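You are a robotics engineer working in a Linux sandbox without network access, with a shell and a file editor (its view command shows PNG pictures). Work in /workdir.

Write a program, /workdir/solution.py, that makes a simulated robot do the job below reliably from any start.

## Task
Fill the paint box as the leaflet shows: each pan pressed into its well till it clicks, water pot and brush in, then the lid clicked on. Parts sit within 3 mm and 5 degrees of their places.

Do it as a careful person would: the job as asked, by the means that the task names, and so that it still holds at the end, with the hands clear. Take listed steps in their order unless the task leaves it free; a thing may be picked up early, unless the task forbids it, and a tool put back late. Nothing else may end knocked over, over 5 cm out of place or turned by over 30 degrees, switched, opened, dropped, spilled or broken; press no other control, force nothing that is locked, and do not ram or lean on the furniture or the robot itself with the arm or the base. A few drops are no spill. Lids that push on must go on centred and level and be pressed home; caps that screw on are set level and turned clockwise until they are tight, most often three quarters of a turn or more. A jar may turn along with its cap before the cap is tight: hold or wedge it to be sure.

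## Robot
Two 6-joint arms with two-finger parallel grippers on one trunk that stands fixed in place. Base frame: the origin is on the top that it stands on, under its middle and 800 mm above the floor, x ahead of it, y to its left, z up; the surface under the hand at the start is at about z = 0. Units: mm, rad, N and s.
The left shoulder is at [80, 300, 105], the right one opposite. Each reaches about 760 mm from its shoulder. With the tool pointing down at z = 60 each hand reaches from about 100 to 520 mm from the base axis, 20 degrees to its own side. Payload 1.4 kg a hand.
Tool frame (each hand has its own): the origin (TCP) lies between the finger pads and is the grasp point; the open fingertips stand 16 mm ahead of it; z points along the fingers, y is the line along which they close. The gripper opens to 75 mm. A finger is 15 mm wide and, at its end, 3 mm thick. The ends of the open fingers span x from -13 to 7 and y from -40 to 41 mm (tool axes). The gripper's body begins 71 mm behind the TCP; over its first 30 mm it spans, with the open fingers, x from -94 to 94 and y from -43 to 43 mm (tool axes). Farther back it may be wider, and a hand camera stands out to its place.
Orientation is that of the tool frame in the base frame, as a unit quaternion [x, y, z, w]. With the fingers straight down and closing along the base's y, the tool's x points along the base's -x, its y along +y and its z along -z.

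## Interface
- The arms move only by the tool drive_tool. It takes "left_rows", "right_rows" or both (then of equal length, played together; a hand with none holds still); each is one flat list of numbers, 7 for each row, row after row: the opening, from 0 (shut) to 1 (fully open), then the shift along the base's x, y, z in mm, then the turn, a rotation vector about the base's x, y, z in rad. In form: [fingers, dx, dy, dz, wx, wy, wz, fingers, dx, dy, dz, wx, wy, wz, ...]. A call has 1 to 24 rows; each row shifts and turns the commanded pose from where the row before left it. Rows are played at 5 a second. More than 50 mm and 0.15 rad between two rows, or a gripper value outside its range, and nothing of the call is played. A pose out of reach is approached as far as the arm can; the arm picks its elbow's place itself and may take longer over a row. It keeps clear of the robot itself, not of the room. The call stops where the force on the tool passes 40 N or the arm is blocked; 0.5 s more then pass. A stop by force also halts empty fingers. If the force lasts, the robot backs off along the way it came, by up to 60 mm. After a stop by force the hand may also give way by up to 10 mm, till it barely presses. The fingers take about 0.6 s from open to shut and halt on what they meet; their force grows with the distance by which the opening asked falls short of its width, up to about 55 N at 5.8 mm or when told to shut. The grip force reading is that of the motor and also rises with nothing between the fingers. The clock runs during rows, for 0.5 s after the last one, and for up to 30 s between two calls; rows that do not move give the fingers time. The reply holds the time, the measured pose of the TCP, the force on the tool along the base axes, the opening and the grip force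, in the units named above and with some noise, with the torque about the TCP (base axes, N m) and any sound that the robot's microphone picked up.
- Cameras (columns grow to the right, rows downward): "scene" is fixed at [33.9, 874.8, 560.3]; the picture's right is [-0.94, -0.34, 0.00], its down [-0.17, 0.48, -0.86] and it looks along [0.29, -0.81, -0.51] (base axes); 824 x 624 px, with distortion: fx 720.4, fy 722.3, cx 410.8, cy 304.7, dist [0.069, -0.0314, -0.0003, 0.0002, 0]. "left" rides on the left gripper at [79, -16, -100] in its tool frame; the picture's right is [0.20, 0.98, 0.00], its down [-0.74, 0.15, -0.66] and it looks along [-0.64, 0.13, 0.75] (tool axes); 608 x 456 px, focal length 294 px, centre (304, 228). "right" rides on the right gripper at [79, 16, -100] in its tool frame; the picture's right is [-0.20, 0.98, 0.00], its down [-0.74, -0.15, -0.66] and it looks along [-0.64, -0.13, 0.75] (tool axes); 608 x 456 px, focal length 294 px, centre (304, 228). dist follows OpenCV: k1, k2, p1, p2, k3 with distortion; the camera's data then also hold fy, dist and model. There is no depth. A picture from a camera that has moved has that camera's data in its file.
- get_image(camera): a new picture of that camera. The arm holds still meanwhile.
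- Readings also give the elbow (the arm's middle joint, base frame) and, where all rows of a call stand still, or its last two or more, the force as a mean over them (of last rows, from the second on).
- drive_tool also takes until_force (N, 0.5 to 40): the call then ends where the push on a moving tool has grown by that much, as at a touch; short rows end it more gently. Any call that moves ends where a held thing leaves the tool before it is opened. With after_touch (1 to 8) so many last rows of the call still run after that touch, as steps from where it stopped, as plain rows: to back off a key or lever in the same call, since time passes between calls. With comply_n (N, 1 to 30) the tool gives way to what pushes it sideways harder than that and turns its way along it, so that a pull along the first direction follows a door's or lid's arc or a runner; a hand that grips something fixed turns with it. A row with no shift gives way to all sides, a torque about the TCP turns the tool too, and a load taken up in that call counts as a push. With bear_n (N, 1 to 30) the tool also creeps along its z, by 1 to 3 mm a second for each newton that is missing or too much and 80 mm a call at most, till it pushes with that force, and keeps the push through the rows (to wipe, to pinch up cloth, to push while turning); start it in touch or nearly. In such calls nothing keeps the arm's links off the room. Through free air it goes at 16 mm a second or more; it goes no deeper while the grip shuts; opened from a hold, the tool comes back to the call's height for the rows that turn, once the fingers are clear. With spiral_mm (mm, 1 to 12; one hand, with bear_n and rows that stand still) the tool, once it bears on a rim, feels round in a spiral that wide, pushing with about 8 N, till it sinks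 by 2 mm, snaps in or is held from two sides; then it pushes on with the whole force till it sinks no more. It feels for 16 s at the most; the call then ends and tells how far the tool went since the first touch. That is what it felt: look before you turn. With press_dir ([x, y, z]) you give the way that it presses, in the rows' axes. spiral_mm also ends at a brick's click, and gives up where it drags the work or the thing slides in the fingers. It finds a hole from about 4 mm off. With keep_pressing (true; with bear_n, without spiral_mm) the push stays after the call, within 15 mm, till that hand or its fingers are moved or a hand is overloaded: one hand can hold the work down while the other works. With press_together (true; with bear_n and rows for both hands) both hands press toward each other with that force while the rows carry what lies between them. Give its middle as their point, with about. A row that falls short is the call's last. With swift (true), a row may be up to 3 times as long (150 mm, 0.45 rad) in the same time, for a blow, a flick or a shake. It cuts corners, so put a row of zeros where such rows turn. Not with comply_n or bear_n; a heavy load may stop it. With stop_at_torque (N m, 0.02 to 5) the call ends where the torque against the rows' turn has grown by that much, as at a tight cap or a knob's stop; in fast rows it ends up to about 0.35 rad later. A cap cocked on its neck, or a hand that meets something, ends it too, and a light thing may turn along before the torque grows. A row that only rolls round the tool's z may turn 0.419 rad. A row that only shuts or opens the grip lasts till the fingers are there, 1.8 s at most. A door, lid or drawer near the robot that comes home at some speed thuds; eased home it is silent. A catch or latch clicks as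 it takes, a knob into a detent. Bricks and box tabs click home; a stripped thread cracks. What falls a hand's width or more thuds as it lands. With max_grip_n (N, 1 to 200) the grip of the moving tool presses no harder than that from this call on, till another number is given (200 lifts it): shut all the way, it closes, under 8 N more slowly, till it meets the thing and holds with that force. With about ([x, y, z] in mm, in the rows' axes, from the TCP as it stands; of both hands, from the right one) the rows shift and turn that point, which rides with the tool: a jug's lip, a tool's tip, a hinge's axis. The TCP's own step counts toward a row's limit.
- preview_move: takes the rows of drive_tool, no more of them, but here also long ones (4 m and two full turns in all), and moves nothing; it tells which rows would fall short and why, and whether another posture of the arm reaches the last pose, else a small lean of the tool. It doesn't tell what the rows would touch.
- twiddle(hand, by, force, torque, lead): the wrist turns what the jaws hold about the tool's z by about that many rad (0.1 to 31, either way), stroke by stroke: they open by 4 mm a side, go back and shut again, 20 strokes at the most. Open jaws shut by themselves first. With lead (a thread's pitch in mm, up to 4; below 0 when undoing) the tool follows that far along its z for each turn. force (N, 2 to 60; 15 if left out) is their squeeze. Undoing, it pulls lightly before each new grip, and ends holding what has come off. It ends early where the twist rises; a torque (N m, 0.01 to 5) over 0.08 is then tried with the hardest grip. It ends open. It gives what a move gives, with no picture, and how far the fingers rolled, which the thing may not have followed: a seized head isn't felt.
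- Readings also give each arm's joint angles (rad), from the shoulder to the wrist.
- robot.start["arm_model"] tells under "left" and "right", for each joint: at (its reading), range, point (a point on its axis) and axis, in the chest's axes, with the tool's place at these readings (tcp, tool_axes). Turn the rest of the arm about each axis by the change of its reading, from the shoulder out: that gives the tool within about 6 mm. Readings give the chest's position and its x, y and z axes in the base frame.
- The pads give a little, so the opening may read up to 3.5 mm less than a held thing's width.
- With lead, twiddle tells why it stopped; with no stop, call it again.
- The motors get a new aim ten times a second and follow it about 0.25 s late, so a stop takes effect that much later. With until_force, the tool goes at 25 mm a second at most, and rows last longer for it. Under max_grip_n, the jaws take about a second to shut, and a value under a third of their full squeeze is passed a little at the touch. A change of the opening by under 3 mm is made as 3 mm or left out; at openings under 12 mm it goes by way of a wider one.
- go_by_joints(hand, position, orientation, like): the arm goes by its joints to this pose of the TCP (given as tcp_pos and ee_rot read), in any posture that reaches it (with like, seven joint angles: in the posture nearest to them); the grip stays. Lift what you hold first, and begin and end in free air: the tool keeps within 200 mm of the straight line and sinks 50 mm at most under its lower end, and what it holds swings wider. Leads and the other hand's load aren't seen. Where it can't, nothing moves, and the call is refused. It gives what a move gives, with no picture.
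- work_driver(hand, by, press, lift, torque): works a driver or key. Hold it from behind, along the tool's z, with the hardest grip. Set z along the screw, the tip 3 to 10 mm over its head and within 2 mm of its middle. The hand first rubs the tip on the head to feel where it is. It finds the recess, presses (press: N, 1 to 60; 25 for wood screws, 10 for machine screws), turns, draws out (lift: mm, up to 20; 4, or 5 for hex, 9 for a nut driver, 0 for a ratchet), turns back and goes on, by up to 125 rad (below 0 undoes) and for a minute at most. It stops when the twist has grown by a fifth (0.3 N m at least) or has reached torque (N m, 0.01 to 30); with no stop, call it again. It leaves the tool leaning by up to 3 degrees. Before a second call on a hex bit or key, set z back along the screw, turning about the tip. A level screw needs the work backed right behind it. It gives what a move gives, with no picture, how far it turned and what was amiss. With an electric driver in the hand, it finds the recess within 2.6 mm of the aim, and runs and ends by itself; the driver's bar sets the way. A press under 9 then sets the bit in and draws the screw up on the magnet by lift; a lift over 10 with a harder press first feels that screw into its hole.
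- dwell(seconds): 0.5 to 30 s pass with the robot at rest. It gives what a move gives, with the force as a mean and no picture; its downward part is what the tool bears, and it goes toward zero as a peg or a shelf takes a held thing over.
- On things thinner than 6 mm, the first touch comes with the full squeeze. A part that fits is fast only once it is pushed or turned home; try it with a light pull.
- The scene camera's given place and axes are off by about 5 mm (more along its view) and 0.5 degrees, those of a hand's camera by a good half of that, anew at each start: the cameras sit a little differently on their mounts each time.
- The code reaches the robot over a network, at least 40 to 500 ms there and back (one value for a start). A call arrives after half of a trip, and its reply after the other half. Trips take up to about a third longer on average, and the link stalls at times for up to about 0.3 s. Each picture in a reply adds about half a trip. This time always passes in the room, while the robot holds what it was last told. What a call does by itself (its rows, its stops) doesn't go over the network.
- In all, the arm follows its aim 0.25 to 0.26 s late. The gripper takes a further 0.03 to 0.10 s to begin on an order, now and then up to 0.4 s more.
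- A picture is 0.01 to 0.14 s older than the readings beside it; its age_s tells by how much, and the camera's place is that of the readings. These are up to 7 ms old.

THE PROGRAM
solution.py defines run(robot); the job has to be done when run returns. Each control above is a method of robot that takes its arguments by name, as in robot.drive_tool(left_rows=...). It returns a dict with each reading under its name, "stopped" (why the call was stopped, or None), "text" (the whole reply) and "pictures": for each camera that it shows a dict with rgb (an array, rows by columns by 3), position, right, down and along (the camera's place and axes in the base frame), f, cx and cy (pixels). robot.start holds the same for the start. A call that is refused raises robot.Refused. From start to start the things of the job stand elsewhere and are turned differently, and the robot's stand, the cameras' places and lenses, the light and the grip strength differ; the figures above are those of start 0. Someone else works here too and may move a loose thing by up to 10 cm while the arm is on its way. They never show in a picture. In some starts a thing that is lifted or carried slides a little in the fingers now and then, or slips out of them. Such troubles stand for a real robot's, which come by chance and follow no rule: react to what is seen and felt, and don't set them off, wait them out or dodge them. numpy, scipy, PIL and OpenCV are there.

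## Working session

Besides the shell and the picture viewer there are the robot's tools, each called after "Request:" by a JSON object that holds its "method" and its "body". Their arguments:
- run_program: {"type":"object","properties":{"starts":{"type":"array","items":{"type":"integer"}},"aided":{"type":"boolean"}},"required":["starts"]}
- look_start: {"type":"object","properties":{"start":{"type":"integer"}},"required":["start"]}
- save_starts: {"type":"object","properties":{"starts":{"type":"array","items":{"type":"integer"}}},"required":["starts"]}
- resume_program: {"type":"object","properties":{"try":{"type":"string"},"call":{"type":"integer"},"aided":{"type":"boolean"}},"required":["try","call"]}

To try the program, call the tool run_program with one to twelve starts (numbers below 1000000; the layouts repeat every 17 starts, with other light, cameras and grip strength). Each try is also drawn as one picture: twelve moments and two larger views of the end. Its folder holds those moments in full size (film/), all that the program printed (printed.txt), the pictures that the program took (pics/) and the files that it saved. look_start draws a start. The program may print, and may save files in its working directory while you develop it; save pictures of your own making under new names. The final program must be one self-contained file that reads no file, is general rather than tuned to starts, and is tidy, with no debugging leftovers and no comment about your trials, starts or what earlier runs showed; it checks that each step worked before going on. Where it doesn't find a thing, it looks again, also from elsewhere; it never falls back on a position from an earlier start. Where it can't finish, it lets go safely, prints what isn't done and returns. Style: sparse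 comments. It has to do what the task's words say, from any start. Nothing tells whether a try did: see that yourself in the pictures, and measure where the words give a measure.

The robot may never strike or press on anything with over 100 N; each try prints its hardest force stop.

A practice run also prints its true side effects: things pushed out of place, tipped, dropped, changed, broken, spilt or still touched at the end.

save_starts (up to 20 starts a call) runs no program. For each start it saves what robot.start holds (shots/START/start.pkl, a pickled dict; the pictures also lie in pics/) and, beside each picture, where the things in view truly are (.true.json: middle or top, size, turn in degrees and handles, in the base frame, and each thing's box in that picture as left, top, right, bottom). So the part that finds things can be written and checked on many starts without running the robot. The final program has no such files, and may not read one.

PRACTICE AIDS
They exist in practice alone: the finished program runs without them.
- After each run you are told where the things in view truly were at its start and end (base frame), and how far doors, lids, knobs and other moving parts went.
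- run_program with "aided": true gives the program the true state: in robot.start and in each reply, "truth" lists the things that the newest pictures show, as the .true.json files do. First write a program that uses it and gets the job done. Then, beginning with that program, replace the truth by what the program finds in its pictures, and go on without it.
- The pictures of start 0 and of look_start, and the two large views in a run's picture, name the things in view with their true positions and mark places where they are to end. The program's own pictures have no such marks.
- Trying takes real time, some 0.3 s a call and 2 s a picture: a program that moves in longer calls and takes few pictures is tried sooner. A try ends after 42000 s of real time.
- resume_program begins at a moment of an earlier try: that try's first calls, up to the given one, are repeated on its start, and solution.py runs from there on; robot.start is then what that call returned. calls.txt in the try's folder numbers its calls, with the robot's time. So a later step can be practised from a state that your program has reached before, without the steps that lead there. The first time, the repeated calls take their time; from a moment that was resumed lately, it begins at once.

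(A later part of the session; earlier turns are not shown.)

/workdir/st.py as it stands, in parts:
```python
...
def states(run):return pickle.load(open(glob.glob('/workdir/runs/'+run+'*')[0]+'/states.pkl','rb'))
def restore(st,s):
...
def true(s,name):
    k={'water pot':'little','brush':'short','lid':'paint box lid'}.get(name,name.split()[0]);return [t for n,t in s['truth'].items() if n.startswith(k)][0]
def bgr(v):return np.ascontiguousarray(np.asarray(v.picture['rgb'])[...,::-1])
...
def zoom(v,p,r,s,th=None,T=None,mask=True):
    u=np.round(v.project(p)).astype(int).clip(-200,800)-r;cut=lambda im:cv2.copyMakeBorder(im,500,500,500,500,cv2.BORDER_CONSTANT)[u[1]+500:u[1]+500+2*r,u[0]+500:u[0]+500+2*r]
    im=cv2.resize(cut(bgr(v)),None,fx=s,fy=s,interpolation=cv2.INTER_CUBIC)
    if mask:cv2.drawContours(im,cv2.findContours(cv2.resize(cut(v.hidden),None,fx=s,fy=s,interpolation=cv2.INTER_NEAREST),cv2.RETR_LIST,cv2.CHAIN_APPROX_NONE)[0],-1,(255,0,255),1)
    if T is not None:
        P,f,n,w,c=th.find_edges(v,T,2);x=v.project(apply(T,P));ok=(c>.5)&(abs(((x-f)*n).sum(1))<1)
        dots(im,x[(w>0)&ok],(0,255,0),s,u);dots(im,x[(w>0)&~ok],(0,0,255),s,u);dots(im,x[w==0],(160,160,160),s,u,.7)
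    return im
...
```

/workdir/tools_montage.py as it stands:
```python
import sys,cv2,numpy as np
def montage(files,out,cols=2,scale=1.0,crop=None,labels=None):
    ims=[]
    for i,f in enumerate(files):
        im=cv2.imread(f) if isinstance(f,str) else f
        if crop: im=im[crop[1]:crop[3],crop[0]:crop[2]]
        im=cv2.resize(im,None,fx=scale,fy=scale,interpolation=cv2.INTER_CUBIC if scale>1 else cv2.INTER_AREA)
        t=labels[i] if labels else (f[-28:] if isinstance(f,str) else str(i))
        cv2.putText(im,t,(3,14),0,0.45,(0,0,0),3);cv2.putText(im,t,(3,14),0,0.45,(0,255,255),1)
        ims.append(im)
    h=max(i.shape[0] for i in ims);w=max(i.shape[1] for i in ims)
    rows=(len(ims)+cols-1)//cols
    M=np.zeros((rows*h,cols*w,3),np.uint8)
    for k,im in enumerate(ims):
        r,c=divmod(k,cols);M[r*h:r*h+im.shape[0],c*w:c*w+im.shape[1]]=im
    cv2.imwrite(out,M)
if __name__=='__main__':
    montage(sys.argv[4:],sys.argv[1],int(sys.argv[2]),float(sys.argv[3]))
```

```bash
cd /workdir && cat runs/013*/trace.txt | cut -c1-210 | sed -n 330,470p; ls runs/013*/ | head; ls runs/013*/film
```

```text
[602 1192s]   !! insert the box cannot be made out
[602 1192s]  > recover
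[604 1196s]  > set_aside
[606 1201s]   at [ 43.4 210.3 -10.5   0.4   0.9  -1. ] true [280.0, 257.0, 22.0] h99.0 l95
[609 1205s]  let go true [277.0, 258.0, 16.0] h0.0 l90
[611 1210s]   notice [('[288.  259.7  13.2] h0 l0', 0.64, 83)]
[611 1210s] FOUND brush [288.  259.7  13.2] h0 l0 0.64 true [277.0, 258.0, 16.0] h0.0 l90
[611 1210s] plan left g 38 w 12 pitch 8 picklean 8 seat 0.1s
[614 1216s]   notice [('[287.8 262.1  22.9] h1 l5', 0.46, 65)]
[620 1226s]  picked gap 11.2 hold-nominal [-1.3  0.   4.9  0.   0.   0. ]
[620 1226s]  > insert
[622 1230s]   hold [ 0.4  0.8 -2.1 -0.1 -0.1  0.7] 0.47 [249.8  46.2  61. ] h-0 l0 true [238.0, 48.0, 64.0] h4.0 l94
[622 1230s]    box [-1.2 -0.6 -1.5 -0.  -1.2 -0.3] (69, 0.74)
[624 1232s]   hold [ 0.4  0.3  0.9 -0.1 -1.   0. ] 0.41 [249.2  47.7  42.1] h0 l2 true [237.0, 49.0, 46.0] h5.0 l94
[624 1232s]    box [-1.  -0.8  0.   0.  -0.5 -0.4] (54, 0.79)
[628 1236s]   hold [-0.2 -0.1 -0.1 -0.1  1.  -0.1] 0.45 [249.1  47.3  37. ] h1 l1 true [236.0, 49.0, 40.0] h6.0 l95
[628 1236s]    box [-0.5 -0.3  0.4  0.   0.1 -0.1] (53, 0.79)
[630 1239s]   at [ 0.1 -1.2  5.9 -0.3 -0.1 -0.2] true [237.0, 47.0, 38.0] h4.0 l94
[633 1243s]  let go true [238.0, 48.0, 28.0] h0.0 l90
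[635 1246s]    box [ 0.3  1.2  0.7 -0.1  0.6  0.4] (100, 0.99)
[635 1246s]   misfit 1.12 true [238.0, 48.0, 28.0] h0.0 l90
[637 1251s]    box [ 0.1 -0.4 -0.6 -0.4 -0.1  0. ] (102, 1.0)
[637 1251s]   misfit 1.66 true [238.0, 48.0, 28.0] h0.0 l90
[637 1251s] FINISH brush False clicked False cpu 110
[639 1255s]   notice [('[247.1  48.4  34. ] h0 l0', 0.6, 76)]
[639 1255s] FOUND brush [247.1  48.4  34. ] h0 l0 0.6 true [238.0, 48.0, 28.0] h0.0 l90
[641 1258s]    box [-0.7  0.2  0.7 -0.   0.6 -0. ] (102, 0.99)
[641 1258s]   misfit 1.47 true [238.0, 48.0, 28.0] h0.0 l90
[643 1263s]    box [-0.4 -0.4 -0.4 -0.4 -0.1 -0. ] (105, 1.0)
[643 1263s]   misfit 1.61 true [238.0, 48.0, 28.0] h0.0 l90
[643 1263s] FINISH brush False clicked False cpu 111
[643 1263s] plan left g 27 w 12 pitch 10 picklean 10 seat 0.1s
[646 1269s]   notice [('[248.8  45.6  34. ] h2 l4', 0.59, 69)]
[650 1280s]   !! pick the fingers do not hold it as they should
[650 1280s]  > recover
[652 1283s]  > set_aside
[654 1288s]   at [ 41.5 210.8 -12.1   0.5  -0.8  -0.5] true [238.0, 48.0, 28.0] h0.0 l90
[657 1292s]  let go true [238.0, 48.0, 28.0] h0.0 l90
[659 1296s]   notice []
[661 1301s]   notice []
[664 1310s]   notice []
[666 1315s]   notice []
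[668 1320s]   notice []
[680 1343s] survey left
[693 1368s] survey right
[697 1382s]   notice [('[251.9  53.5  41.2] h0 l0', 0.49, 64), ('[251.9  53.4  41.1] h0 l0', 0.5, 65)]
[697 1382s] FOUND brush [251.9  53.4  41.1] h0 l0 0.5 true [238.0, 48.0, 28.0] h0.0 l90
[697 1382s] plan left g 17 w 12 pitch 20 picklean 20 seat 0.1s
[699 1385s]   notice [('[246.9  50.5  37.3] h1 l5', 0.44, 43)]
[704 1394s]   !! pick the fingers do not hold it as they should
[704 1394s]  > recover
[708 1400s]   notice [('[250.5  46.6  28.3] h1 l0', 0.68, 75)]
[708 1400s] FOUND brush [250.5  46.6  28.3] h1 l0 0.68 true [238.0, 48.0, 28.0] h0.0 l90
[710 1403s]    box [-0.9  0.7  0.7  0.2  0.8 -0. ] (100, 0.99)
[710 1403s]   misfit 1.27 true [238.0, 48.0, 28.0] h0.0 l90
[712 1407s]    box [ 0.2 -0.7 -0.5 -0.5 -0.1 -0. ] (101, 1.0)
[712 1407s]   misfit 1.65 true [238.0, 48.0, 28.0] h0.0 l90
[712 1407s] FINISH brush False clicked False cpu 117
[712 1407s]   !! plan there is no way to take the brush
[712 1407s]  > recover
[716 1414s]   notice [('[248.1  47.7  33.1] h0 l0', 0.67, 82)]
[716 1414s] FOUND brush [248.1  47.7  33.1] h0 l0 0.67 true [238.0, 48.0, 28.0] h0.0 l90
[718 1416s]    box [-0.2  0.2  1.  -0.1  0.6  0.1] (99, 0.99)
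[718 1416s]   misfit 1.41 true [238.0, 48.0, 28.0] h0.0 l90
[720 1421s]    box [ 0.2 -0.8 -0.4 -0.3 -0.1 -0. ] (97, 1.0)
[720 1421s]   misfit 1.6 true [238.0, 48.0, 28.0] h0.0 l90
[720 1421s] FINISH brush False clicked False cpu 118
[720 1421s] plan right g 22 w 12 pitch 10 picklean 10 seat 0.1s
[723 1431s]   notice [('[252.   46.3  31.3] h4 l9', 0.49, 78)]
[728 1443s]   !! pick the fingers do not hold it as they should
[728 1443s]  > recover
[730 1446s]  > set_aside
[730 1446s]   at [-2.9 -4.3 18.1  8.4 -0.6  2.2] true [239.0, 48.0, 28.0] h0.0 l90
[733 1450s]  let go true [239.0, 48.0, 28.0] h0.0 l90
[736 1459s]   notice [('[249.6  49.8  34.4] h1 l0', 0.55, 65)]
[738 1464s]   notice [('[250.7  46.5  32.3] h1 l0', 0.51, 56)]
[740 1470s]   notice [('[252.9  53.2  42.2] h1 l0', 0.46, 49)]
[742 1474s]   notice [('[249.2  49.8  35.7] h1 l0', 0.55, 61)]
[742 1474s] FOUND brush [249.2  49.8  35.7] h1 l0 0.55 true [239.0, 48.0, 28.0] h0.0 l90
[742 1474s] plan left g 35 w 12 pitch 16 picklean 16 seat 0.1s
[744 1478s]   notice [('[250.5  63.3  40. ] h1 l0', 0.22, 40)]
[749 1486s]   !! pick the fingers do not hold it as they should
[749 1486s]  > recover
[753 1492s]   notice [('[249.8  50.7  33.3] h1 l0', 0.67, 62)]
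[753 1492s] FOUND brush [249.8  50.7  33.3] h1 l0 0.67 true [239.0, 48.0, 28.0] h0.0 l90
[755 1494s]    box [-1.1  0.2  0.9  0.3  0.6 -0.2] (100, 0.99)
[755 1494s]   misfit 0.97 true [239.0, 48.0, 28.0] h0.0 l90
[755 1494s] FINISH brush True clicked False cpu 122
[758 1502s]   notice [('[ 331.1 -198.5   25. ] h41 l1', 0.79, 65)]
[758 1502s] FOUND lid [ 331.1 -198.5   25. ] h41 l1 0.79 true [318.0, -194.0, 37.0] h131.0 l0
[758 1502s] plan right g 164 w 24 pitch 0 picklean 1 seat 0.1s
[760 1506s]   notice [('[ 331.8 -197.1   24.9] h42 l1', 0.82, 66)]
[764 1513s]  picked gap 22.8 hold-nominal [ 0.4  0.  -0.1  0.   0.   0. ]
[764 1513s]  > insert
[767 1522s]   hold [-0.6 -0.7  0.5  0.9 -0.2  0.3] 0.51 [291.2  43.5  89.7] h-180 l5 true [277.0, 45.0, 99.0] h-90.0 l4
[767 1522s]    box [ 3.5  0.6  2.6 -1.2 -0.5  0.1] (88, 0.9)
[771 1526s]   hold [-0.1  0.2 -0.1  0.2 -0.2  0. ] 0.52 [294.8  44.   65.3] h-179 l4 true [281.0, 45.0, 75.0] h-90.0 l4
[771 1526s]    box [ 2.5  1.2  2.5 -1.4 -0.6  0. ] (101, 0.9)
[775 1530s]   hold [ 0.1 -0.   0.   0.   0.3  0. ] 0.46 [294.2  45.3  57.8] h-179 l4 true [281.0, 47.0, 67.0] h-90.0 l4
[775 1530s]    box [ 1.8  0.8  2.4 -1.3 -0.5 -0.1] (91, 0.85)
[787 1549s]   press False [-4.3, -7.1, -0.4] true [286.0, 53.0, 53.0] h-90.0 l2
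[787 1549s]   at [-0.8  1.4  2.6 -1.5  0.  -0.1] true [286.0, 53.0, 53.0] h-90.0 l2
[790 1553s]  let go true [286.0, 54.0, 53.0] h-90.0 l2
[792 1558s]    box [-0.9  0.2 -2.2 -0.2 -0.9 -0.5] (78, 1.0)
[792 1558s]   misfit 1.2 true [286.0, 54.0, 53.0] h-90.0 l2
[794 1562s]    box [ 0.2 -2.3  0.1  0.  -0.3  0.5] (90, 1.0)
[794 1562s]   misfit 1.55 true [286.0, 54.0, 53.0] h-90.0 l2
[794 1562s] FINISH lid False clicked False cpu 125
[798 1575s]   notice []
[800 1579s]   notice []
[802 1584s]   notice []
[804 1588s]   notice []
[806 1592s]   notice []
[818 1615s] survey left
[831 1638s] survey right
[836 1653s]   notice []
[838 1657s]   notice []
[840 1661s]   notice []
[842 1666s]   notice []
[844 1670s]   notice []
[846 1674s]   notice []
[858 1698s] survey left
[872 1729s] survey right
[876 1742s]   notice []
[878 1746s]   notice []
[880 1750s]   notice []
[882 1755s]   notice []
[884 1759s]   notice []
[886 1763s]   notice []
[899 1787s] survey left
[912 1812s] survey right
[917 1828s]   notice []
[917 1828s]   !! find the lid was not found
[917 1828s]  > recover
[921 1834s]   notice []
[923 1838s]   notice []
[925 1843s]   notice []
[927 1847s]   notice []
[929 1851s]   notice []
[942 1876s] survey left
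[955 1901s] survey right
calls.txt
film
film.png
log.pkl
pics
printed.txt
solution.py
states.pkl
trace.txt
00_0s.png
01_101s.png
02_258s.png
03_505s.png
04_870s.png
05_1201s.png
06_1834s.png
07_2509s.png
08_3089s.png
09_3606s.png
10_4436s.png
11_5100s.png
```

```bash
cd /workdir && cat > t25.py <<'E'
from st import *
st,S=states('013');o=[];lab=[]
for n in (400,405,409,438,441,450,458,471,473,475,481,581):
    j,b,a,v=restore(st,S[n]);th=b.named['water pot'];t=true(S[n],'water pot');p=np.array(t['centre'])+[11,1,0]
    o.append(zoom(v,p,60,3,mask=False));lab.append(f'{n}')
montage(o,'tmp/m.png',4,labels=lab)
E
python t25.py
```

```text
(no output)
```

View /workdir/tmp/m.png

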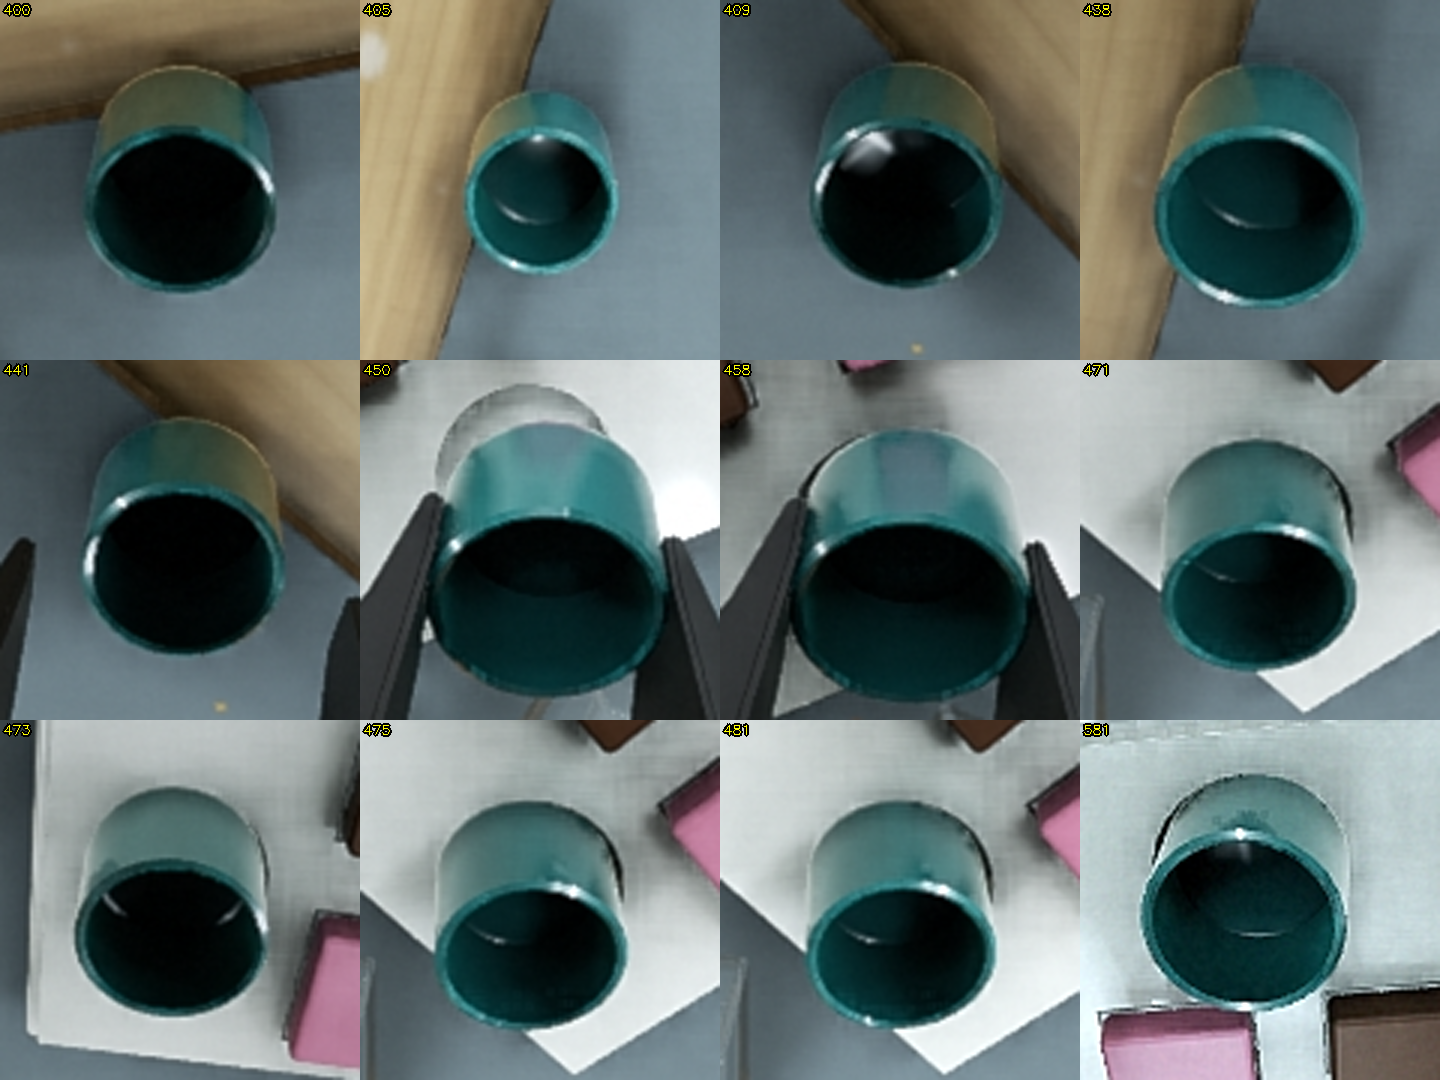

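```bash
cd /workdir && cat > t25.py <<'E'
from st import *
st,S=states('013');o=[];lab=[]
for n in (585,587,595,602,635,637):
    j,b,a,v=restore(st,S[n])
    o.append(bgr(v));lab.append(f'{n}')
montage(o,'tmp/m.png',3,labels=lab)
o=[];lab=[]
for n in (758,767,771,775,792,794):
    j,b,a,v=restore(st,S[n])
    o.append(bgr(v));lab.append(f'{n}')
montage(o,'tmp/m2.png',3,labels=lab)
E
python t25.py
```

```text
(no output)
```

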